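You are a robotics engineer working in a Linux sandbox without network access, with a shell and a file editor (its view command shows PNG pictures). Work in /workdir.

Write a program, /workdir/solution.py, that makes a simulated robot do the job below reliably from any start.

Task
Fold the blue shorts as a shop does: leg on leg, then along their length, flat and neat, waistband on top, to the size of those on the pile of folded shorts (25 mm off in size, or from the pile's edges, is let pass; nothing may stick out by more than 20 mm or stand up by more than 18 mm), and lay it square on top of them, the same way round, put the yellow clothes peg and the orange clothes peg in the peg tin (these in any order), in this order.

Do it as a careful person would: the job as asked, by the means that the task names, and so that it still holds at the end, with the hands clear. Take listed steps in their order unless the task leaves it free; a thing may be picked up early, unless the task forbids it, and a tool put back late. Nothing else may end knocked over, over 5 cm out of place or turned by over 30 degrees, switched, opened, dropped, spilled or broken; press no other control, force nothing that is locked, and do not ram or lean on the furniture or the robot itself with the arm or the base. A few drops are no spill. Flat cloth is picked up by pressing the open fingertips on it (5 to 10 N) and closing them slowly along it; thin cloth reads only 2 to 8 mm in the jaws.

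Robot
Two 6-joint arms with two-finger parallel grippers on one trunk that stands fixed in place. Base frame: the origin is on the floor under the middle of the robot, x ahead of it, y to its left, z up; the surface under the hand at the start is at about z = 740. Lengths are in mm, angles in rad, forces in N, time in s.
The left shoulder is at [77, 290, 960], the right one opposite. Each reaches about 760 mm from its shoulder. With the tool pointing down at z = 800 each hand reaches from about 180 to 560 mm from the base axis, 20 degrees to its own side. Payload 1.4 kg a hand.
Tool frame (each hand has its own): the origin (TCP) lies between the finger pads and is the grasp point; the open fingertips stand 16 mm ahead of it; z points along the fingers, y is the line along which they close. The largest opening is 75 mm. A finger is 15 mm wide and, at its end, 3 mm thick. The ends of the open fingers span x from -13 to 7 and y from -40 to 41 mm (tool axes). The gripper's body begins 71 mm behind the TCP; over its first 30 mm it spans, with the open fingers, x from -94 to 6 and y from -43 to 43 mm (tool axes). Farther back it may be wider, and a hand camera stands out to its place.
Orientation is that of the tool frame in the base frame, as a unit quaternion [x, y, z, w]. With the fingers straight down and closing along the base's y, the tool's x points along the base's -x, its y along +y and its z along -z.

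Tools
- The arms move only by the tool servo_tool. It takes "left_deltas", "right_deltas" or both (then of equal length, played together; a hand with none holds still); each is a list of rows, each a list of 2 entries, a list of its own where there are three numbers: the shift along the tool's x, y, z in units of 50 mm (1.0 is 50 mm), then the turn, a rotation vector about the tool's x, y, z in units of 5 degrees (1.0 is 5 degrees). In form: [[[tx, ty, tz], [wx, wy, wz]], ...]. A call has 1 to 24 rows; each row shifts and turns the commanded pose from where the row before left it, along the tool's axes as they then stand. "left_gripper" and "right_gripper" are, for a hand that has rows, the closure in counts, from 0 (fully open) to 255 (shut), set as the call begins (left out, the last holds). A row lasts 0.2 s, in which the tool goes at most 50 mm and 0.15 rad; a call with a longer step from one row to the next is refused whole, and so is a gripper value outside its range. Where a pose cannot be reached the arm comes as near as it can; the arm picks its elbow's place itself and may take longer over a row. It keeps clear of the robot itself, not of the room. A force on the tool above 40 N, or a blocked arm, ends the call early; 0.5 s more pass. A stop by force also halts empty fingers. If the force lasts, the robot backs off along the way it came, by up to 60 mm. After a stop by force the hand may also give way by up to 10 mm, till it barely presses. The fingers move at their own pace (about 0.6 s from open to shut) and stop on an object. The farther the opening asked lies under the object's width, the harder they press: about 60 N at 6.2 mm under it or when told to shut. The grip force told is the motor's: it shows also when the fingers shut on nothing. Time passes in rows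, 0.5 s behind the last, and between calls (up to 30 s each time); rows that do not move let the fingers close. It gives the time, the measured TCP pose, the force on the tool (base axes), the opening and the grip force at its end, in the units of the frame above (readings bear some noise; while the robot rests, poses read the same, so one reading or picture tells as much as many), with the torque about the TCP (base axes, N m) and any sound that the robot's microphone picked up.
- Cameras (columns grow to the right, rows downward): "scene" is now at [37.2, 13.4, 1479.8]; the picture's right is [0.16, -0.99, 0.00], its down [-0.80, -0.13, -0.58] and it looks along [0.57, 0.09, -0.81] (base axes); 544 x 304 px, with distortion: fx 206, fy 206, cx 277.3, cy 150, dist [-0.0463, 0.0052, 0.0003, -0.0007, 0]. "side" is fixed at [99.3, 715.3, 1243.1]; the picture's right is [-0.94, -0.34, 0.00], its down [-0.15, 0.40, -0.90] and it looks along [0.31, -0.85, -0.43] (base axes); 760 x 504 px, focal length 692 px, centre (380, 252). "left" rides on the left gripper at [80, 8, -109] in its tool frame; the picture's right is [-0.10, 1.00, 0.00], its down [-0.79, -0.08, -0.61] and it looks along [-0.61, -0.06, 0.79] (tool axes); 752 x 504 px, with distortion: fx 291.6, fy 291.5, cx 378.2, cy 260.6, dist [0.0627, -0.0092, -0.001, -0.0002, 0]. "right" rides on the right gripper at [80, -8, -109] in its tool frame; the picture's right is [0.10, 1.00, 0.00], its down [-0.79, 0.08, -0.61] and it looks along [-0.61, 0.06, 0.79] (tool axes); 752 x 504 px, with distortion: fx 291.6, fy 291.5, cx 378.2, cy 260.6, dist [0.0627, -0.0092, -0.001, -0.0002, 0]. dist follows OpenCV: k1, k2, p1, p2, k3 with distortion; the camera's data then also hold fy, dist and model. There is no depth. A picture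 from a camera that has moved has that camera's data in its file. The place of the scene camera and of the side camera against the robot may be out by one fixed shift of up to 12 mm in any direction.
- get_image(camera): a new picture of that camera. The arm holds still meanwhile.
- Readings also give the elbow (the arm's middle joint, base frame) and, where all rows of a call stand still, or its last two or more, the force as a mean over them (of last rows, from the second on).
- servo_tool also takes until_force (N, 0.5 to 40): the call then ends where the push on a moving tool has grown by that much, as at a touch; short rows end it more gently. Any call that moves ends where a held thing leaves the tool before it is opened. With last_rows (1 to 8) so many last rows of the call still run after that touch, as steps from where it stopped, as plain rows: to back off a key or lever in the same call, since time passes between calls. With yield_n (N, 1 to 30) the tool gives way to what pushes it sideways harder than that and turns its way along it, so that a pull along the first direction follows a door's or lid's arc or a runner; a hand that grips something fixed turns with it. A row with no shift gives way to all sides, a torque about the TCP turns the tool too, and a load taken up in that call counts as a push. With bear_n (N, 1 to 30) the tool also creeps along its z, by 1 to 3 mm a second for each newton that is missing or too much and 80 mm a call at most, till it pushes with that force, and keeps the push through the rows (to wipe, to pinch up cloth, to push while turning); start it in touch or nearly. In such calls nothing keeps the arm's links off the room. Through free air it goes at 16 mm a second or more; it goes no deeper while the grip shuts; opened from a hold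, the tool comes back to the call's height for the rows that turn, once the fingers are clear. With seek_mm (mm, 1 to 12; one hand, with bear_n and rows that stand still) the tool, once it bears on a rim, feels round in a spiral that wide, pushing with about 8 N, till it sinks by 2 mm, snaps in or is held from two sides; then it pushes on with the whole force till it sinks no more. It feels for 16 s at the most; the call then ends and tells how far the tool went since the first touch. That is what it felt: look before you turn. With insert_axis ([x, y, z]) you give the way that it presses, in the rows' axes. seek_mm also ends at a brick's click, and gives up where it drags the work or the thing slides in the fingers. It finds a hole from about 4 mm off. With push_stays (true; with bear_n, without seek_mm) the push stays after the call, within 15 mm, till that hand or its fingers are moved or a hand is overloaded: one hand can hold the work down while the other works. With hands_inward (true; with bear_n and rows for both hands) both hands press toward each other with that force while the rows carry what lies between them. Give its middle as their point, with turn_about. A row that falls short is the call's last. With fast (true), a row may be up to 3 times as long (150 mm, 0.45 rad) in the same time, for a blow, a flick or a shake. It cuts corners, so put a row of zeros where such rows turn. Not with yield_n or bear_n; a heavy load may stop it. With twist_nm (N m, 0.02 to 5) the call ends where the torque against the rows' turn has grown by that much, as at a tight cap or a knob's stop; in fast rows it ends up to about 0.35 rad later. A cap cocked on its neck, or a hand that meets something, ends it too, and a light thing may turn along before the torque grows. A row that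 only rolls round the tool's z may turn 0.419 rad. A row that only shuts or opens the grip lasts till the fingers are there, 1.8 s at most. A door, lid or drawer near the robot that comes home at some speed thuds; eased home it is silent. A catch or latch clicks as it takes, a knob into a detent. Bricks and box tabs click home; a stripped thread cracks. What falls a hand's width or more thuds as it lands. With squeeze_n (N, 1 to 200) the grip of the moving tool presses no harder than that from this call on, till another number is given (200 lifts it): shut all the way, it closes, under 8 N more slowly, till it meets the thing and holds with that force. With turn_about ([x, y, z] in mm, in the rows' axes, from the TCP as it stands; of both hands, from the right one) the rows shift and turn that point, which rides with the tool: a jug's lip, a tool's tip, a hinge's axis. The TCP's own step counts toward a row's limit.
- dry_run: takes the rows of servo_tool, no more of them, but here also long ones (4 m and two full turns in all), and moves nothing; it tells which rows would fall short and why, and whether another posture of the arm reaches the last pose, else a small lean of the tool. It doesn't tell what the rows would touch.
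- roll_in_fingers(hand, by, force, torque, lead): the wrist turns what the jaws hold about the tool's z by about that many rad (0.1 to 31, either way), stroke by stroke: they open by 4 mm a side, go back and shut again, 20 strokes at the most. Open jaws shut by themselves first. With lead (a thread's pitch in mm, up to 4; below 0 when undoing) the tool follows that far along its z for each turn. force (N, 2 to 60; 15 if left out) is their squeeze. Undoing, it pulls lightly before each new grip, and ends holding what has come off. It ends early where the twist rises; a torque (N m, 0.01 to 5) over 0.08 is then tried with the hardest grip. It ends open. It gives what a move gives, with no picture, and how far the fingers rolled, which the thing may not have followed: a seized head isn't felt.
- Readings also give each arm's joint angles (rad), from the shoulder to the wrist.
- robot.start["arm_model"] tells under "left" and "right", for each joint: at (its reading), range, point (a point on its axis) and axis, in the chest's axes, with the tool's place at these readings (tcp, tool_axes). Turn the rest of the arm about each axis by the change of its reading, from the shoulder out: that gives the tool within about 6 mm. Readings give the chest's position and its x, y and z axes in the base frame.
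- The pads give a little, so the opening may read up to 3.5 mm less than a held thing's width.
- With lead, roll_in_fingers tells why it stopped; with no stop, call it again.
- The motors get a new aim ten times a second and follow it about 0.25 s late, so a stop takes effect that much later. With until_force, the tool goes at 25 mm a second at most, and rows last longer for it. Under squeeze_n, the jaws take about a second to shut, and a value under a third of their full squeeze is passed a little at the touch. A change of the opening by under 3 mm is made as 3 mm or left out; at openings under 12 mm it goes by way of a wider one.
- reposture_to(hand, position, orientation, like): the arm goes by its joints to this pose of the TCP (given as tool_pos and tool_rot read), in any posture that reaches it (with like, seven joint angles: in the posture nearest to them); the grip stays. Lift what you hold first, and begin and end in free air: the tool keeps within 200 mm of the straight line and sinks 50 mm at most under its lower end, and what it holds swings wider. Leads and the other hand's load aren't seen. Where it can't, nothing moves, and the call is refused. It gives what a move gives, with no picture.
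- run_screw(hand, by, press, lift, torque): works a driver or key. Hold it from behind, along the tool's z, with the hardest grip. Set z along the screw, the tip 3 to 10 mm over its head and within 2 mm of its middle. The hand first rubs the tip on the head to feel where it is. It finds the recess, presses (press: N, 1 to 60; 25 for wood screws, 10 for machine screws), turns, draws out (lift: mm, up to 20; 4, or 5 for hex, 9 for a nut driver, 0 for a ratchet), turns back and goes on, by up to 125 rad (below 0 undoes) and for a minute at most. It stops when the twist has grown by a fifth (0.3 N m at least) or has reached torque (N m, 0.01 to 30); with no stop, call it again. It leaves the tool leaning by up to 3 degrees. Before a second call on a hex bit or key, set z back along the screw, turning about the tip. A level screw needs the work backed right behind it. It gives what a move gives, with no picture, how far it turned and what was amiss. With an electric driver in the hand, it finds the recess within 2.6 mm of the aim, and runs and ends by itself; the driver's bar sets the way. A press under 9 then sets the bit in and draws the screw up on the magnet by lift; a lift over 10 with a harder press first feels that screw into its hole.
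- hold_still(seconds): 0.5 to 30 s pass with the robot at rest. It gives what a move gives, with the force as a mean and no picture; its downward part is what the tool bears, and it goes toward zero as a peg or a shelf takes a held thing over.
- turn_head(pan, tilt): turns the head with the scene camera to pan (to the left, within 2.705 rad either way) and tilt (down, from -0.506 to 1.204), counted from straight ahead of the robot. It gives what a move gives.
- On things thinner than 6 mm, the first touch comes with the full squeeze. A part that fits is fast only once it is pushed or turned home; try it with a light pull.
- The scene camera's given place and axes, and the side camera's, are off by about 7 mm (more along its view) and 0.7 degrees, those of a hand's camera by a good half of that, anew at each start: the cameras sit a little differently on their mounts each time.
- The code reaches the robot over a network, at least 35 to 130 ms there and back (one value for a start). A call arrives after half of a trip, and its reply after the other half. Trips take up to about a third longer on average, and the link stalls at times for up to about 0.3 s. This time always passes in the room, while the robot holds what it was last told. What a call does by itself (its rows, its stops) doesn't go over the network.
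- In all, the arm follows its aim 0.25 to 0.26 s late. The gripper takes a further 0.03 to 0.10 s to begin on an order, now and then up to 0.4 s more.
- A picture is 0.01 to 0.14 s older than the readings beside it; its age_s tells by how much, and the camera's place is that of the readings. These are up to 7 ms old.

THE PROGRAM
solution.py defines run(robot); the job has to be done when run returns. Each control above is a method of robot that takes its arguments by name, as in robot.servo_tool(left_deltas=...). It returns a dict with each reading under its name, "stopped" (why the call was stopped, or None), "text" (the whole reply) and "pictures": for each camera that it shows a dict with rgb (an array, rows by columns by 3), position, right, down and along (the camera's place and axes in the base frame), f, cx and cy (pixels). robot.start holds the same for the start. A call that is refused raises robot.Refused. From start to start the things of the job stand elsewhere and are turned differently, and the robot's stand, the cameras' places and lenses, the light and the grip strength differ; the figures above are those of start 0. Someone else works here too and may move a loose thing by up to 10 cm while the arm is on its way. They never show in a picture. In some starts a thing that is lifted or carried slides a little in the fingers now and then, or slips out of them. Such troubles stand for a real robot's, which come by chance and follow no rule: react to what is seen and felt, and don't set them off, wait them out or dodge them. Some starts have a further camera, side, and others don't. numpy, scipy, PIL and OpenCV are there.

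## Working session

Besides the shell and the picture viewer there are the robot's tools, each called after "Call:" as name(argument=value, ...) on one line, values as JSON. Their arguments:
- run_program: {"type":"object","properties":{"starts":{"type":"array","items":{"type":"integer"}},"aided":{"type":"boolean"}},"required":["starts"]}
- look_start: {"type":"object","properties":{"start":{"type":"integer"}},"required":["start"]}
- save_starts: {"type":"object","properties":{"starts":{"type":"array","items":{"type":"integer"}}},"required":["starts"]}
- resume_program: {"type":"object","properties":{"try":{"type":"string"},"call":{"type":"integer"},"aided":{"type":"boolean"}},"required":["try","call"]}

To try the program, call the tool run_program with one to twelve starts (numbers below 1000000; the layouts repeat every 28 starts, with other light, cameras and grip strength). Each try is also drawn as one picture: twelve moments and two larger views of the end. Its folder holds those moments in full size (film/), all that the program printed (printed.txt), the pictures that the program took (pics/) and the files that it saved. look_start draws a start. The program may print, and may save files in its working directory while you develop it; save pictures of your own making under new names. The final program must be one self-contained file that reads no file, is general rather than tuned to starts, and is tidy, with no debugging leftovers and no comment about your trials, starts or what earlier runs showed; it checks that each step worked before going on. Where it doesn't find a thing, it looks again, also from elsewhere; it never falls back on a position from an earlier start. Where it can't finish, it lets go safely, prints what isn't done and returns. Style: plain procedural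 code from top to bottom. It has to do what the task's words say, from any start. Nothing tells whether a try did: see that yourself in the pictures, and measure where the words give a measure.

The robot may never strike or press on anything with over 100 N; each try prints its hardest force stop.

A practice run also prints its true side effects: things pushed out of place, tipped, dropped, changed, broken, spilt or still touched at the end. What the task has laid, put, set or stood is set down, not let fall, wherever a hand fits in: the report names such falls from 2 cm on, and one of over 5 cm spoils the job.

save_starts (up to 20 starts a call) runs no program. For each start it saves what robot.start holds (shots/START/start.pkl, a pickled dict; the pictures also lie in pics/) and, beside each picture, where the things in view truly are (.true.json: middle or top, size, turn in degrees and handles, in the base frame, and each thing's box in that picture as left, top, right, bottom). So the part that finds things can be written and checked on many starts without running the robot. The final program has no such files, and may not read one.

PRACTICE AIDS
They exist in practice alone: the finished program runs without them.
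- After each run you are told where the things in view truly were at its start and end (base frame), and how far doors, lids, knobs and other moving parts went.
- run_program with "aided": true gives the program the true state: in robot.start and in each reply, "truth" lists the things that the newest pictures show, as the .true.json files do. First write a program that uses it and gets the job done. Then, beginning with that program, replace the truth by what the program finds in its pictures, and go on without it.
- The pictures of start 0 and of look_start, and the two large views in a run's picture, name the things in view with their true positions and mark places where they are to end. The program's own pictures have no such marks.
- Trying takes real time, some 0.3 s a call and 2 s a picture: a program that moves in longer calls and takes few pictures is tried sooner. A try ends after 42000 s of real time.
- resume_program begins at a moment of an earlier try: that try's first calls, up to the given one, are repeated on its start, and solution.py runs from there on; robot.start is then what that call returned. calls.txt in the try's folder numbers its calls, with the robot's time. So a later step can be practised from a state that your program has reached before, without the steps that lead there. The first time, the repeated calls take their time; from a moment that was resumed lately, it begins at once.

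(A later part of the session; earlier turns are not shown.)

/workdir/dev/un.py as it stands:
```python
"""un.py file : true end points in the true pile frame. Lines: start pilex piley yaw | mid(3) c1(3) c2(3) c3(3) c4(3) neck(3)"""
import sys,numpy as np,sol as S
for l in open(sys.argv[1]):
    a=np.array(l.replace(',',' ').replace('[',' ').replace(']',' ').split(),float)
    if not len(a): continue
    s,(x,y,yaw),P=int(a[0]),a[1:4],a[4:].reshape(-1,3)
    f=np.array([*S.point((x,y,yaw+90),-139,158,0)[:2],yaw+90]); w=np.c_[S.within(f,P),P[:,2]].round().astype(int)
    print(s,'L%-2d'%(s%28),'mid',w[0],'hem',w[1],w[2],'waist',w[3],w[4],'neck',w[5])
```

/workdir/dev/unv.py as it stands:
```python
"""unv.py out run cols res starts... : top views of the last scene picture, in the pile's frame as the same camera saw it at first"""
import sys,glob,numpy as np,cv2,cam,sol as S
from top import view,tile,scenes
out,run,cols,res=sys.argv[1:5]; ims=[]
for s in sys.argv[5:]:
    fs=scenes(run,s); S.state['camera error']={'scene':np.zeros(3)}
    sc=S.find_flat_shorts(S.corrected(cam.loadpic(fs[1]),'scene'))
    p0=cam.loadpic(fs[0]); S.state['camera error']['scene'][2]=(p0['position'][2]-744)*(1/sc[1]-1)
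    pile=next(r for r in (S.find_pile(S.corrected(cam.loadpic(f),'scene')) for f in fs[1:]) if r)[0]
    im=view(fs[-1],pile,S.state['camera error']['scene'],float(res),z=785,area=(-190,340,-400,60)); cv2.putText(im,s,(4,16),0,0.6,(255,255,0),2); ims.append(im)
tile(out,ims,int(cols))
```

Call:
run_program(starts=[812,814,820,821,822,826,827,831,834,835,837,838])

```text
start 812: the program ran to its end; ended at 180 s after 154 calls; force stops 0; side effects: none; picture: runs/062_start812/film.png
truly, at the start (base frame, mm): blue shorts middle [503.0, 260.0, 743.0], its own corners (two of the hem, then the upper outer ends) [[265.0, -57.0, 746.0], [265.0, 577.0, 746.0], [745.0, 458.0, 747.0], [744.0, 65.0, 750.0]], the middle of its top edge [745.0, 260.0, 743.0], 100% lying open; yellow clothes peg middle [325.0, -98.0, 748.0], turned -11.0 degrees; peg tin top [324.0, -249.0, 744.0], turned -90.0 degrees; orange clothes peg middle [333.0, -160.0, 748.0], turned 8.0 degrees; peg tin middle [324.0, -249.0, 765.0], turned -90.0 degrees; folded red shorts middle [547.0, -245.0, 764.0], turned -89.0 degrees; folded beige shorts middle [540.0, -239.0, 748.0], turned -91.0 degrees; red stopper middle [393.0, -445.0, 785.0], turned -90.0 degrees; green stopper middle [445.0, -445.0, 785.0], turned -90.0 degrees; mustard lid middle [506.0, -445.0, 774.0], turned -90.0 degrees; cruet post middle [565.0, -445.0, 806.0], turned -90.0 degrees; mustard pot middle [385.0, -555.0, 762.0], turned -90.0 degrees
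truly, at the end (base frame, mm): blue shorts middle [525.0, -218.0, 781.0], its own corners (two of the hem, then the upper outer ends) [[608.0, -391.0, 781.0], [591.0, -393.0, 774.0], [669.0, -268.0, 794.0], [685.0, -260.0, 779.0]], the middle of its top edge [667.0, -80.0, 789.0], 31% lying open; yellow clothes peg middle [319.0, -228.0, 753.0], turned 11.0 degrees; peg tin top [324.0, -248.0, 744.0], turned -90.0 degrees; orange clothes peg middle [326.0, -256.0, 752.0], turned 12.0 degrees; red stopper middle [393.0, -445.0, 785.0], turned -90.0 degrees; mustard pot middle [385.0, -555.0, 762.0], turned -90.0 degrees; blue liner middle [385.0, -635.0, 767.0], turned -90.0 degrees; green stopper middle [445.0, -445.0, 785.0], turned -90.0 degrees; mustard lid middle [506.0, -445.0, 774.0], turned -90.0 degrees; peg tin middle [324.0, -248.0, 765.0], turned -90.0 degrees; gallery plate middle [525.0, -582.0, 748.0], turned -90.0 degrees; cruet post middle [565.0, -445.0, 806.0], turned -90.0 degrees
Laid out: waistband at 278 (least 272), left edge at 10.
On the pile: waistband at 270 (least 264), left edge at 6.
Done: the blue shorts folded square on the pile
Done: the orange peg in the tin
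Done: the yellow peg in the tin

start 814: the program ran to its end; ended at 189 s after 156 calls; force stops 0; side effects: none; picture: runs/062_start814/film.png
truly, at the start (base frame, mm): blue shorts middle [503.0, 310.0, 743.0], its own corners (two of the hem, then the upper outer ends) [[265.0, -7.0, 746.0], [265.0, 627.0, 746.0], [745.0, 508.0, 747.0], [744.0, 115.0, 750.0]], the middle of its top edge [745.0, 310.0, 743.0], 100% lying open; yellow clothes peg middle [286.0, -30.0, 748.0], turned -8.0 degrees; peg tin top [351.0, -243.0, 744.0], turned -67.0 degrees; orange clothes peg middle [262.0, -114.0, 748.0], turned -134.0 degrees; peg tin middle [351.0, -243.0, 765.0], turned -67.0 degrees; folded red shorts middle [589.0, -171.0, 764.0], turned -85.0 degrees; folded beige shorts middle [583.0, -166.0, 748.0], turned -87.0 degrees; red stopper middle [393.0, -395.0, 785.0], turned -90.0 degrees; green stopper middle [445.0, -395.0, 785.0], turned -90.0 degrees; mustard lid middle [506.0, -395.0, 774.0], turned -90.0 degrees; cruet post middle [565.0, -395.0, 806.0], turned -90.0 degrees
truly, at the end (base frame, mm): blue shorts middle [570.0, -149.0, 781.0], its own corners (two of the hem, then the upper outer ends) [[651.0, -328.0, 782.0], [648.0, -323.0, 773.0], [711.0, -196.0, 790.0], [727.0, -186.0, 779.0]], the middle of its top edge [702.0, -6.0, 791.0], 31% lying open; yellow clothes peg middle [340.0, -233.0, 752.0], turned -2.0 degrees; peg tin top [345.0, -244.0, 744.0], turned -66.0 degrees; orange clothes peg middle [347.0, -262.0, 752.0], turned -179.0 degrees; mustard pot middle [385.0, -505.0, 762.0], turned -90.0 degrees; blue liner middle [385.0, -585.0, 767.0], turned -90.0 degrees; red stopper middle [393.0,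 -395.0, 785.0], turned -90.0 degrees; green stopper middle [445.0, -395.0, 785.0], turned -90.0 degrees; mustard lid middle [506.0, -395.0, 774.0], turned -90.0 degrees; peg tin middle [345.0, -244.0, 765.0], turned -66.0 degrees; gallery plate middle [525.0, -532.0, 748.0], turned -90.0 degrees; cruet post middle [565.0, -395.0, 806.0], turned -90.0 degrees; cruet base middle [500.0, -740.0, 768.0], turned -90.0 degrees
Laid out: waistband at 278 (least 274), left edge at 2.
On the pile: waistband at 270 (least 266), left edge at 0.
Done: the blue shorts folded square on the pile
Done: the orange peg in the tin
Done: the yellow peg in the tin

start 820: the program ran to its end; ended at 220 s after 177 calls; force stops 0; side effects: none; picture: runs/062_start820/film.png
truly, at the start (base frame, mm): blue shorts middle [403.0, 210.0, 743.0], its own corners (two of the hem, then the upper outer ends) [[165.0, -107.0, 746.0], [165.0, 527.0, 746.0], [645.0, 408.0, 747.0], [644.0, 15.0, 750.0]], the middle of its top edge [645.0, 210.0, 743.0], 100% lying open; yellow clothes peg middle [211.0, -161.0, 748.0], turned 6.0 degrees; peg tin top [229.0, -360.0, 744.0], turned -89.0 degrees; orange clothes peg middle [258.0, -270.0, 748.0], turned 8.0 degrees; peg tin middle [229.0, -360.0, 765.0], turned -89.0 degrees; folded red shorts middle [482.0, -279.0, 764.0], turned -91.0 degrees; folded beige shorts middle [476.0, -274.0, 748.0], turned -94.0 degrees; green stopper middle [345.0, -495.0, 785.0], turned -90.0 degrees; red stopper middle [293.0, -495.0, 785.0], turned -90.0 degrees; mustard lid middle [406.0, -495.0, 774.0], turned -90.0 degrees; cruet post middle [465.0, -495.0, 806.0], turned -90.0 degrees; mustard pot middle [285.0, -605.0, 762.0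], turned -90.0 degrees; gallery plate middle [425.0, -632.0, 748.0], turned -90.0 degrees; blue liner middle [285.0, -685.0, 767.0], turned -90.0 degrees
truly, at the end (base frame, mm): blue shorts middle [464.0, -253.0, 780.0], its own corners (two of the hem, then the upper outer ends) [[545.0, -429.0, 779.0], [528.0, -430.0, 773.0], [609.0, -302.0, 790.0], [619.0, -312.0, 781.0]], the middle of its top edge [615.0, -122.0, 788.0], 32% lying open; yellow clothes peg middle [228.0, -349.0, 752.0], turned 4.0 degrees; peg tin top [233.0, -361.0, 744.0], turned -89.0 degrees; orange clothes peg middle [232.0, -382.0, 752.0], turned 6.0 degrees; red stopper middle [293.0, -495.0, 785.0], turned -90.0 degrees; green stopper middle [345.0, -495.0, 785.0], turned -90.0 degrees; mustard pot middle [285.0, -605.0, 762.0], turned -90.0 degrees; mustard lid middle [406.0, -495.0, 774.0], turned -90.0 degrees; peg tin middle [233.0, -361.0, 765.0], turned -89.0 degrees; blue liner middle [285.0, -685.0, 767.0], turned -90.0 degrees; cruet post middle [465.0, -495.0, 806.0], turned -90.0 degrees; gallery plate middle [425.0, -632.0, 748.0], turned -90.0 degrees; folded red shorts middle [482.0, -279.0, 764.0], turned -91.0 degrees
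Laid out: waistband at 282 (least 280), left edge at 8.
On the pile: waistband at 270 (least 268), left edge at 4.
Done: the blue shorts folded square on the pile
Done: the orange peg in the tin
Done: the yellow peg in the tin

start 821: the program ran to its end; ended at 184 s after 154 calls; force stops 1, the hardest at 40 N; side effects: none; picture: runs/062_start821/film.png
truly, at the start (base frame, mm): blue shorts middle [453.0, 210.0, 743.0], its own corners (two of the hem, then the upper outer ends) [[215.0, -107.0, 746.0], [215.0, 527.0, 746.0], [695.0, 408.0, 747.0], [694.0, 15.0, 750.0]], the middle of its top edge [695.0, 210.0, 743.0], 100% lying open; yellow clothes peg middle [256.0, -135.0, 748.0], turned -13.0 degrees; peg tin top [344.0, -357.0, 744.0], turned -104.0 degrees; orange clothes peg middle [363.0, -168.0, 748.0], turned 34.0 degrees; peg tin middle [344.0, -357.0, 765.0], turned -104.0 degrees; folded red shorts middle [614.0, -248.0, 764.0], turned -88.0 degrees; folded beige shorts middle [607.0, -243.0, 748.0], turned -90.0 degrees; red stopper middle [343.0, -495.0, 785.0], turned -90.0 degrees; green stopper middle [395.0, -495.0, 785.0], turned -90.0 degrees
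truly, at the end (base frame, mm): blue shorts middle [597.0, -224.0, 781.0], its own corners (two of the hem, then the upper outer ends) [[704.0, -387.0, 784.0], [684.0, -381.0, 773.0], [741.0, -262.0, 788.0], [749.0, -285.0, 780.0]], the middle of its top edge [734.0, -91.0, 778.0], 31% lying open; yellow clothes peg middle [339.0, -351.0, 753.0], turned 7.0 degrees; peg tin top [341.0, -362.0, 744.0], turned -99.0 degrees; orange clothes peg middle [340.0, -385.0, 752.0], turned 6.0 degrees; red stopper middle [343.0, -495.0, 785.0], turned -90.0 degrees; mustard pot middle [335.0, -605.0, 762.0], turned -90.0 degrees; green stopper middle [395.0, -495.0, 785.0], turned -90.0 degrees; blue liner middle [335.0, -685.0, 767.0], turned -90.0 degrees; peg tin middle [341.0, -362.0, 765.0], turned -99.0 degrees; mustard lid middle [456.0, -495.0, 774.0], turned -90.0 degrees; cruet post middle [515.0, -495.0, 806.0], turned -90.0 degrees; gallery plate middle [475.0, -632.0, 748.0], turned -90.0 degrees
Move cut short: stopped in row 2 (left hand): the force on the tool passed its limit at 40 N (the readings are from after the stop); the commanded pose is now the measured one
Laid out: waistband at 276 (least 274), left edge at 2.
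On the pile: waistband at 267 (least 264), left edge at 2.
Done: the blue shorts folded square on the pile
Done: the orange peg in the tin
Done: the yellow peg in the tin

start 822: the simulator could not run this start; take another

start 826: the program ran to its end; ended at 184 s after 154 calls; force stops 0; side effects: none; picture: runs/062_start826/film.png
truly, at the start (base frame, mm): blue shorts middle [503.0, 310.0, 743.0], its own corners (two of the hem, then the upper outer ends) [[265.0, -7.0, 746.0], [265.0, 627.0, 746.0], [745.0, 508.0, 747.0], [744.0, 115.0, 750.0]], the middle of its top edge [745.0, 310.0, 743.0], 100% lying open; yellow clothes peg middle [344.0, -61.0, 748.0], turned 2.0 degrees; peg tin top [363.0, -247.0, 744.0], turned -93.0 degrees; orange clothes peg middle [351.0, -130.0, 748.0], turned 9.0 degrees; peg tin middle [363.0, -247.0, 765.0], turned -93.0 degrees; red stopper middle [393.0, -395.0, 785.0], turned -90.0 degrees; green stopper middle [445.0, -395.0, 785.0], turned -90.0 degrees; folded red shorts middle [638.0, -171.0, 764.0], turned -93.0 degrees; folded beige shorts middle [633.0, -165.0, 748.0], turned -95.0 degrees; mustard lid middle [506.0, -395.0, 774.0], turned -90.0 degrees; cruet post middle [565.0, -395.0, 806.0], turned -90.0 degrees
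truly, at the end (base frame, mm): blue shorts middle [620.0, -146.0, 781.0], its own corners (two of the hem, then the upper outer ends) [[675.0, -332.0, 778.0], [662.0, -329.0, 775.0], [759.0, -207.0, 790.0], [777.0, -209.0, 779.0]], the middle of its top edge [776.0, -20.0, 787.0], 31% lying open; yellow clothes peg middle [359.0, -229.0, 753.0], turned -1.0 degrees; peg tin top [362.0, -245.0, 744.0], turned -91.0 degrees; orange clothes peg middle [364.0, -253.0, 752.0], turned -7.0 degrees; mustard pot middle [385.0, -505.0, 762.0], turned -90.0 degrees; blue liner middle [385.0, -585.0, 767.0], turned -90.0 degrees; red stopper middle [393.0, -395.0, 785.0], turned -90.0 degrees; green stopper middle [445.0, -395.0, 785.0], turned -90.0 degrees; mustard lid middle [506.0, -395.0, 774.0], turned -90.0 degrees; peg tin middle [362.0, -245.0, 765.0], turned -91.0 degrees; gallery plate middle [525.0, -532.0, 748.0], turned -90.0 degrees; cruet post middle [565.0, -395.0, 806.0], turned -90.0 degrees
Laid out: waistband at 278 (least 272), left edge at 14.
On the pile: waistband at 272 (least 268), left edge at 2.
Done: the blue shorts folded square on the pile
Done: the orange peg in the tin
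Done: the yellow peg in the tin

start 827: the program ran to its end; ended at 189 s after 155 calls; force stops 0; side effects: none; picture: runs/062_start827/film.png
truly, at the start (base frame, mm): blue shorts middle [453.0, 210.0, 743.0], its own corners (two of the hem, then the upper outer ends) [[215.0, -107.0, 746.0], [215.0, 527.0, 746.0], [695.0, 408.0, 747.0], [694.0, 15.0, 750.0]], the middle of its top edge [695.0, 210.0, 743.0], 100% lying open; yellow clothes peg middle [283.0, -146.0, 748.0], turned 12.0 degrees; peg tin top [262.0, -349.0, 744.0], turned -106.0 degrees; orange clothes peg middle [248.0, -207.0, 748.0], turned -1.0 degrees; peg tin middle [262.0, -349.0, 765.0], turned -106.0 degrees; folded red shorts middle [509.0, -272.0, 764.0], turned -90.0 degrees; folded beige shorts middle [503.0, -266.0, 748.0], turned -93.0 degrees; red stopper middle [343.0, -495.0, 785.0], turned -90.0 degrees; green stopper middle [395.0, -495.0, 785.0], turned -90.0 degrees; mustard lid middle [456.0, -495.0, 774.0], turned -90.0 degrees; cruet post middle [515.0, -495.0, 806.0], turned -90.0 degrees; mustard pot middle [335.0, -605.0, 762.0], turned -90.0 degrees
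truly, at the end (base frame, mm): blue shorts middle [485.0, -248.0, 781.0], its own corners (two of the hem, then the upper outer ends) [[564.0, -431.0, 771.0], [560.0, -413.0, 773.0], [626.0, -304.0, 795.0], [641.0, -294.0, 780.0]], the middle of its top edge [632.0, -115.0, 792.0], 31% lying open; yellow clothes peg middle [257.0, -333.0, 753.0], turned 13.0 degrees; peg tin top [262.0, -349.0, 744.0], turned -107.0 degrees; orange clothes peg middle [264.0, -357.0, 752.0], turned 4.0 degrees; red stopper middle [343.0, -495.0, 785.0], turned -90.0 degrees; green stopper middle [395.0, -495.0, 785.0], turned -90.0 degrees; mustard pot middle [335.0, -605.0, 762.0], turned -90.0 degrees; peg tin middle [262.0, -349.0, 765.0], turned -107.0 degrees; blue liner middle [335.0, -685.0, 767.0], turned -90.0 degrees; mustard lid middle [456.0, -495.0, 774.0], turned -90.0 degrees; cruet post middle [515.0, -495.0, 806.0], turned -90.0 degrees; gallery plate middle [475.0, -632.0, 748.0], turned -90.0 degrees
Move cut short: out of reach
Laid out: waistband at 272 (least 266), left edge at 14.
On the pile: waistband at 264 (least 260), left edge at 4.
Done: the blue shorts folded square on the pile
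Done: the orange peg in the tin
Done: the yellow peg in the tin

start 831: the program ran to its end; ended at 201 s after 171 calls; force stops 0; side effects: none; picture: runs/062_start831/film.png
truly, at the start (base frame, mm): blue shorts middle [503.0, 260.0, 743.0], its own corners (two of the hem, then the upper outer ends) [[265.0, -57.0, 746.0], [265.0, 577.0, 746.0], [745.0, 458.0, 747.0], [744.0, 65.0, 750.0]], the middle of its top edge [745.0, 260.0, 743.0], 100% lying open; yellow clothes peg middle [347.0, -91.0, 748.0], turned -3.0 degrees; peg tin top [404.0, -246.0, 744.0], turned -89.0 degrees; orange clothes peg middle [337.0, -153.0, 748.0], turned -22.0 degrees; peg tin middle [404.0, -246.0, 765.0], turned -89.0 degrees; folded red shorts middle [630.0, -233.0, 764.0], turned -92.0 degrees; red stopper middle [393.0, -445.0, 785.0], turned -90.0 degrees; folded beige shorts middle [624.0, -227.0, 748.0], turned -94.0 degrees; green stopper middle [445.0, -445.0, 785.0], turned -90.0 degrees; mustard lid middle [506.0, -445.0, 774.0], turned -90.0 degrees; cruet post middle [565.0, -445.0, 806.0], turned -90.0 degrees
truly, at the end (base frame, mm): blue shorts middle [609.0, -212.0, 781.0], its own corners (two of the hem, then the upper outer ends) [[680.0, -394.0, 786.0], [656.0, -392.0, 772.0], [749.0, -266.0, 796.0], [756.0, -275.0, 779.0]], the middle of its top edge [763.0, -86.0, 785.0], 31% lying open; yellow clothes peg middle [408.0, -229.0, 752.0], turned -11.0 degrees; peg tin top [405.0, -246.0, 744.0], turned -90.0 degrees; orange clothes peg middle [401.0, -258.0, 752.0], turned -15.0 degrees; red stopper middle [393.0, -445.0, 785.0], turned -90.0 degrees; mustard pot middle [385.0, -555.0, 762.0], turned -90.0 degrees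; green stopper middle [445.0, -445.0, 785.0], turned -90.0 degrees; blue liner middle [385.0, -635.0, 767.0], turned -90.0 degrees; mustard lid middle [506.0, -445.0, 774.0], turned -90.0 degrees; cruet post middle [565.0, -445.0, 806.0], turned -90.0 degrees; peg tin middle [405.0, -246.0, 765.0], turned -90.0 degrees; gallery plate middle [525.0, -582.0, 748.0], turned -90.0 degrees
Laid out: waistband at 272 (least 270), left edge at 8.
On the pile: waistband at 264 (least 262), left edge at -2.
Done: the blue shorts folded square on the pile
Done: the orange peg in the tin
Done: the yellow peg in the tin

start 834: the program ran to its end; ended at 202 s after 157 calls; force stops 0; side effects: none; picture: runs/062_start834/film.png
truly, at the start (base frame, mm): blue shorts middle [503.0, 210.0, 743.0], its own corners (two of the hem, then the upper outer ends) [[265.0, -107.0, 746.0], [265.0, 527.0, 746.0], [745.0, 408.0, 747.0], [744.0, 15.0, 750.0]], the middle of its top edge [745.0, 210.0, 743.0], 100% lying open; yellow clothes peg middle [304.0, -153.0, 748.0], turned 7.0 degrees; peg tin top [329.0, -354.0, 744.0], turned -87.0 degrees; orange clothes peg middle [344.0, -215.0, 748.0], turned 18.0 degrees; peg tin middle [329.0, -354.0, 765.0], turned -87.0 degrees; folded red shorts middle [550.0, -271.0, 764.0], turned -88.0 degrees; folded beige shorts middle [543.0, -265.0, 748.0], turned -90.0 degrees; red stopper middle [393.0, -495.0, 785.0], turned -90.0 degrees; green stopper middle [445.0, -495.0, 785.0], turned -90.0 degrees; mustard lid middle [506.0, -495.0, 774.0], turned -90.0 degrees; cruet post middle [565.0, -495.0, 806.0], turned -90.0 degrees; mustard pot middle [385.0, -605.0, 762.0], turned -90.0 degrees
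truly, at the end (base frame, mm): blue shorts middle [526.0, -247.0, 781.0], its own corners (two of the hem, then the upper outer ends) [[618.0, -418.0, 779.0], [593.0, -426.0, 778.0], [668.0, -298.0, 787.0], [689.0, -287.0, 780.0]], the middle of its top edge [666.0, -111.0, 796.0], 32% lying open; yellow clothes peg middle [325.0, -337.0, 752.0], turned 4.0 degrees; peg tin top [328.0, -355.0, 744.0], turned -87.0 degrees; orange clothes peg middle [329.0, -372.0, 752.0], turned 6.0 degrees; red stopper middle [393.0, -495.0, 785.0], turned -90.0 degrees; mustard pot middle [385.0, -605.0, 762.0], turned -90.0 degrees; green stopper middle [445.0, -495.0, 785.0], turned -90.0 degrees; peg tin middle [328.0, -355.0, 765.0], turned -87.0 degrees; blue liner middle [385.0, -685.0, 767.0], turned -90.0 degrees; mustard lid middle [506.0, -495.0, 774.0], turned -90.0 degrees; cruet post middle [565.0, -495.0, 806.0], turned -90.0 degrees; gallery plate middle [525.0, -632.0, 748.0], turned -90.0 degrees
Laid out: waistband at 286 (least 282), left edge at 0.
On the pile: waistband at 270 (least 266), left edge at 4.
Done: the blue shorts folded square on the pile
Done: the orange peg in the tin
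Done: the yellow peg in the tin

start 835: the program ran to its end; ended at 196 s after 159 calls; force stops 0; side effects: none; picture: runs/062_start835/film.png
truly, at the start (base frame, mm): blue shorts middle [453.0, 260.0, 743.0], its own corners (two of the hem, then the upper outer ends) [[215.0, -57.0, 746.0], [215.0, 577.0, 746.0], [695.0, 458.0, 747.0], [694.0, 65.0, 750.0]], the middle of its top edge [695.0, 260.0, 743.0], 100% lying open; yellow clothes peg middle [313.0, -75.0, 748.0], turned -7.0 degrees; peg tin top [247.0, -277.0, 744.0], turned -85.0 degrees; orange clothes peg middle [245.0, -159.0, 748.0], turned -74.0 degrees; peg tin middle [247.0, -277.0, 765.0], turned -85.0 degrees; folded red shorts middle [519.0, -234.0, 764.0], turned -87.0 degrees; folded beige shorts middle [513.0, -229.0, 748.0], turned -90.0 degrees; red stopper middle [343.0, -445.0, 785.0], turned -90.0 degrees; green stopper middle [395.0, -445.0, 785.0], turned -90.0 degrees; mustard lid middle [456.0, -445.0, 774.0], turned -90.0 degrees; cruet post middle [515.0, -445.0, 806.0], turned -90.0 degrees
truly, at the end (base frame, mm): blue shorts middle [494.0, -204.0, 781.0], its own corners (two of the hem, then the upper outer ends) [[583.0, -388.0, 777.0], [572.0, -375.0, 773.0], [641.0, -234.0, 793.0], [654.0, -240.0, 780.0]], the middle of its top edge [618.0, -50.0, 773.0], 32% lying open; yellow clothes peg middle [242.0, -268.0, 752.0], turned 0.0 degrees; peg tin top [246.0, -277.0, 744.0], turned -84.0 degrees; orange clothes peg middle [242.0, -299.0, 752.0], turned 2.0 degrees; red stopper middle [343.0, -445.0, 785.0], turned -90.0 degrees; mustard pot middle [335.0, -555.0, 762.0], turned -90.0 degrees; green stopper middle [395.0, -445.0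, 785.0], turned -90.0 degrees; blue liner middle [335.0, -635.0, 767.0], turned -90.0 degrees; mustard lid middle [456.0, -445.0, 774.0], turned -90.0 degrees; peg tin middle [246.0, -277.0, 765.0], turned -84.0 degrees; cruet post middle [515.0, -445.0, 806.0], turned -90.0 degrees; gallery plate middle [475.0, -582.0, 748.0], turned -90.0 degrees; cruet base middle [450.0, -790.0, 768.0], turned -90.0 degrees
Move cut short: out of reach
Laid out: waistband at 274 (least 258), left edge at 34.
On the pile: waistband at 261 (least 250), left edge at 24.
Done: the blue shorts folded square on the pile
Done: the orange peg in the tin
Done: the yellow peg in the tin

start 837: the program ran to its end; ended at 182 s after 154 calls; force stops 0; side effects: none; picture: runs/062_start837/film.png
truly, at the start (base frame, mm): blue shorts middle [503.0, 310.0, 743.0], its own corners (two of the hem, then the upper outer ends) [[265.0, -7.0, 746.0], [265.0, 627.0, 746.0], [745.0, 508.0, 747.0], [744.0, 115.0, 750.0]], the middle of its top edge [745.0, 310.0, 743.0], 100% lying open; yellow clothes peg middle [426.0, -89.0, 748.0], turned -3.0 degrees; peg tin top [365.0, -240.0, 744.0], turned -115.0 degrees; orange clothes peg middle [291.0, -36.0, 748.0], turned 1.0 degrees; red stopper middle [393.0, -395.0, 785.0], turned -90.0 degrees; mustard pot middle [385.0, -505.0, 762.0], turned -90.0 degrees; green stopper middle [445.0, -395.0, 785.0], turned -90.0 degrees; blue liner middle [385.0, -585.0, 767.0], turned -90.0 degrees; mustard lid middle [506.0, -395.0, 774.0], turned -90.0 degrees; gallery plate middle [525.0, -532.0, 748.0], turned -90.0 degrees; cruet post middle [565.0, -395.0, 806.0], turned -90.0 degrees; peg tin middle [365.0, -240.0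, 765.0], turned -115.0 degrees; cruet base middle [500.0, -740.0, 768.0], turned -90.0 degrees; cruet set leaflet middle [768.0, -600.0, 873.0], turned -90.0 degrees
truly, at the end (base frame, mm): blue shorts middle [608.0, -149.0, 781.0], its own corners (two of the hem, then the upper outer ends) [[700.0, -314.0, 780.0], [674.0, -325.0, 774.0], [754.0, -200.0, 789.0], [771.0, -186.0, 779.0]], the middle of its top edge [751.0, -14.0, 796.0], 32% lying open; yellow clothes peg middle [362.0, -243.0, 752.0], turned -4.0 degrees; peg tin top [365.0, -240.0, 744.0], turned -115.0 degrees; orange clothes peg middle [365.0, -223.0, 753.0], turned -4.0 degrees; mustard pot middle [385.0, -505.0, 762.0], turned -90.0 degrees; blue liner middle [385.0, -585.0, 767.0], turned -90.0 degrees; red stopper middle [393.0, -395.0, 785.0], turned -90.0 degrees; green stopper middle [445.0, -395.0, 785.0], turned -90.0 degrees; mustard lid middle [506.0, -395.0, 774.0], turned -90.0 degrees; peg tin middle [365.0, -240.0, 765.0], turned -115.0 degrees; gallery plate middle [525.0, -532.0, 748.0], turned -90.0 degrees; cruet post middle [565.0, -395.0, 806.0], turned -90.0 degrees; cruet base middle [500.0, -740.0, 768.0], turned -90.0 degrees
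Laid out: waistband at 282 (least 278), left edge at 12.
On the pile: waistband at 274 (least 270), left edge at 4.
Done: the blue shorts folded square on the pile
Done: the yellow peg in the tin
Done: the orange peg in the tin

start 838: the program ran to its end; ended at 191 s after 155 calls; force stops 0; side effects: none; picture: runs/062_start838/film.png
truly, at the start (base frame, mm): blue shorts middle [553.0, 160.0, 743.0], its own corners (two of the hem, then the upper outer ends) [[315.0, -157.0, 746.0], [315.0, 477.0, 746.0], [795.0, 358.0, 747.0], [794.0, -35.0, 750.0]], the middle of its top edge [795.0, 160.0, 743.0], 100% lying open; yellow clothes peg middle [354.0, -192.0, 748.0], turned 18.0 degrees; peg tin top [383.0, -371.0, 744.0], turned -91.0 degrees; orange clothes peg middle [316.0, -262.0, 748.0], turned -164.0 degrees; peg tin middle [383.0, -371.0, 765.0], turned -91.0 degrees; folded red shorts middle [614.0, -321.0, 764.0], turned -91.0 degrees; folded beige shorts middle [608.0, -315.0, 748.0], turned -93.0 degrees; red stopper middle [443.0, -545.0, 785.0], turned -90.0 degrees; green stopper middle [495.0, -545.0, 785.0], turned -90.0 degrees; mustard lid middle [556.0, -545.0, 774.0], turned -90.0 degrees; cruet post middle [615.0, -545.0, 806.0], turned -90.0 degrees
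truly, at the end (base frame, mm): blue shorts middle [596.0, -305.0, 781.0], its own corners (two of the hem, then the upper outer ends) [[674.0, -480.0, 776.0], [643.0, -492.0, 774.0], [744.0, -357.0, 789.0], [754.0, -346.0, 778.0]], the middle of its top edge [742.0, -168.0, 794.0], 32% lying open; yellow clothes peg middle [377.0, -351.0, 753.0], turned 10.0 degrees; peg tin top [381.0, -369.0, 744.0], turned -90.0 degrees; orange clothes peg middle [375.0, -373.0, 752.0], turned -165.0 degrees; red stopper middle [443.0, -545.0, 785.0], turned -90.0 degrees; peg tin middle [381.0, -369.0, 765.0], turned -90.0 degrees; green stopper middle [495.0, -545.0, 785.0], turned -90.0 degrees; mustard pot middle [435.0, -655.0, 762.0], turned -90.0 degrees; blue liner middle [435.0, -735.0, 767.0], turned -90.0 degrees; mustard lid middle [556.0, -545.0, 774.0], turned -90.0 degrees
Laid out: waistband at 280 (least 274), left edge at 10.
On the pile: waistband at 270 (least 264), left edge at 4.
Done: the blue shorts folded square on the pile
Done: the orange peg in the tin
Done: the yellow peg in the tin
```

```bash
cd /workdir/dev; for d in ../runs/0[345]*_start*; do s=${d##*start}; if [ $((s%28)) = 25 ]; then grep -h "^pile" $d/log.txt 2>/dev/null| head -1; fi; done
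cat > u062.txt <<'E'
812 547 -245 -89 525 -218 781 608 -391 781 591 -393 774 669 -268 794 685 -260 779 667 -80 789
814 589 -171 -85 570 -149 781 651 -328 782 648 -323 773 711 -196 790 727 -186 779 702 -6 791
820 482 -279 -91 464 -253 780 545 -429 779 528 -430 773 609 -302 790 619 -312 781 615 -122 788
821 614 -248 -88 597 -224 781 704 -387 784 684 -381 773 741 -262 788 749 -285 780 734 -91 778
826 638 -171 -93 620 -146 781 675 -332 778 662 -329 775 759 -207 790 777 -209 779 776 -20 787
827 509 -272 -90 485 -248 781 564 -431 771 560 -413 773 626 -304 795 641 -294 780 632 -115 792
831 630 -233 -92 609 -212 781 680 -394 786 656 -392 772 749 -266 796 756 -275 779 763 -86 785
834 550 -271 -88 526 -247 781 618 -418 779 593 -426 778 668 -298 787 689 -287 780 666 -111 796
835 519 -234 -87 494 -204 781 583 -388 777 572 -375 773 641 -234 793 654 -240 780 618 -50 773
838 614 -321 -91 596 -305 781 674 -480 776 643 -492 774 744 -357 789 754 -346 778 742 -168 794
E
python un.py u062.txt; cat ../runs/062_start822/printed.txt; ls ../runs/062_start822; python unv.py u062 062 4 1.2 812 814 820 821 822 826 827 831 834 835 837 838; cat ../runs/062_start821/calls.txt | sed -n 25,50p | tr '\n' ';'
```

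```text
812 L0  mid [ 117 -131  781] hem [ 197 -305  781] [ 180 -307  774] waist [ 261 -183  794] [ 277 -175  779] neck [262   5 789]
814 L2  mid [ 122 -134  781] hem [ 187 -320  782] [ 185 -315  773] waist [ 258 -194  790] [ 275 -185  779] neck [266  -3 791]
820 L8  mid [ 121 -132  780] hem [ 205 -307  779] [ 188 -308  773] waist [ 266 -179  790] [ 277 -189  781] neck [269   1 788]
821 L9  mid [ 123 -133  781] hem [ 224 -300  784] [ 204 -293  773] waist [ 265 -176  788] [ 273 -200  780] neck [264  -5 778]
826 L14 mid [ 120 -134  781] hem [ 184 -317  778] [ 171 -315  775] waist [ 262 -188  790] [ 280 -189  779] neck [269   0 787]
827 L15 mid [ 115 -134  781] hem [ 194 -317  771] [ 190 -299  773] waist [ 256 -190  795] [ 271 -180  780] neck [262  -1 792]
831 L19 mid [ 117 -138  781] hem [ 195 -317  786] [ 171 -316  772] waist [ 259 -187  796] [ 266 -196  779] neck [267  -6 785]
834 L22 mid [ 116 -133  781] hem [ 202 -307  779] [ 177 -314  778] waist [ 256 -189  787] [ 277 -179  780] neck [261  -2 796]
835 L23 mid [ 116 -127  781] hem [ 195 -315  777] [ 185 -302  773] waist [ 261 -164  793] [ 274 -171  780] neck [247  21 773]
838 L26 mid [ 121 -142  781] hem [ 202 -316  776] [ 171 -328  774] waist [ 270 -192  789] [ 279 -181  778] neck [264  -3 794]
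Laid out: waistband at 284 (least 276), left edge at 26.
On the pile: waistband at 270 (least 262), left edge at 12.
Done: the blue shorts folded square on the pile
Done: the yellow peg in the tin
Done: the orange peg in the tin
calls.txt
film
film.png
pics
printed.txt
solution.py
25 31.1 s servo_tool;26 32.3 s servo_tool;27 33.2 s servo_tool;28 34.6 s servo_tool;29 35.5 s servo_tool;30 36.9 s servo_tool;31 38.2 s servo_tool;32 39.0 s servo_tool;33 39.8 s servo_tool;34 41.0 s servo_tool;35 42.0 s servo_tool;36 43.9 s servo_tool;37 45.4 s servo_tool;38 46.7 s servo_tool;39 47.9 s servo_tool;40 49.2 s servo_tool;41 50.4 s servo_tool;42 51.2 s servo_tool;43 52.1 s servo_tool;44 54.1 s servo_tool;45 55.4 s servo_tool;46 57.6 s servo_tool;47 57.6 s get_image;48 57.7 s get_image;49 58.0 s get_image;50 60.5 s servo_tool;
```

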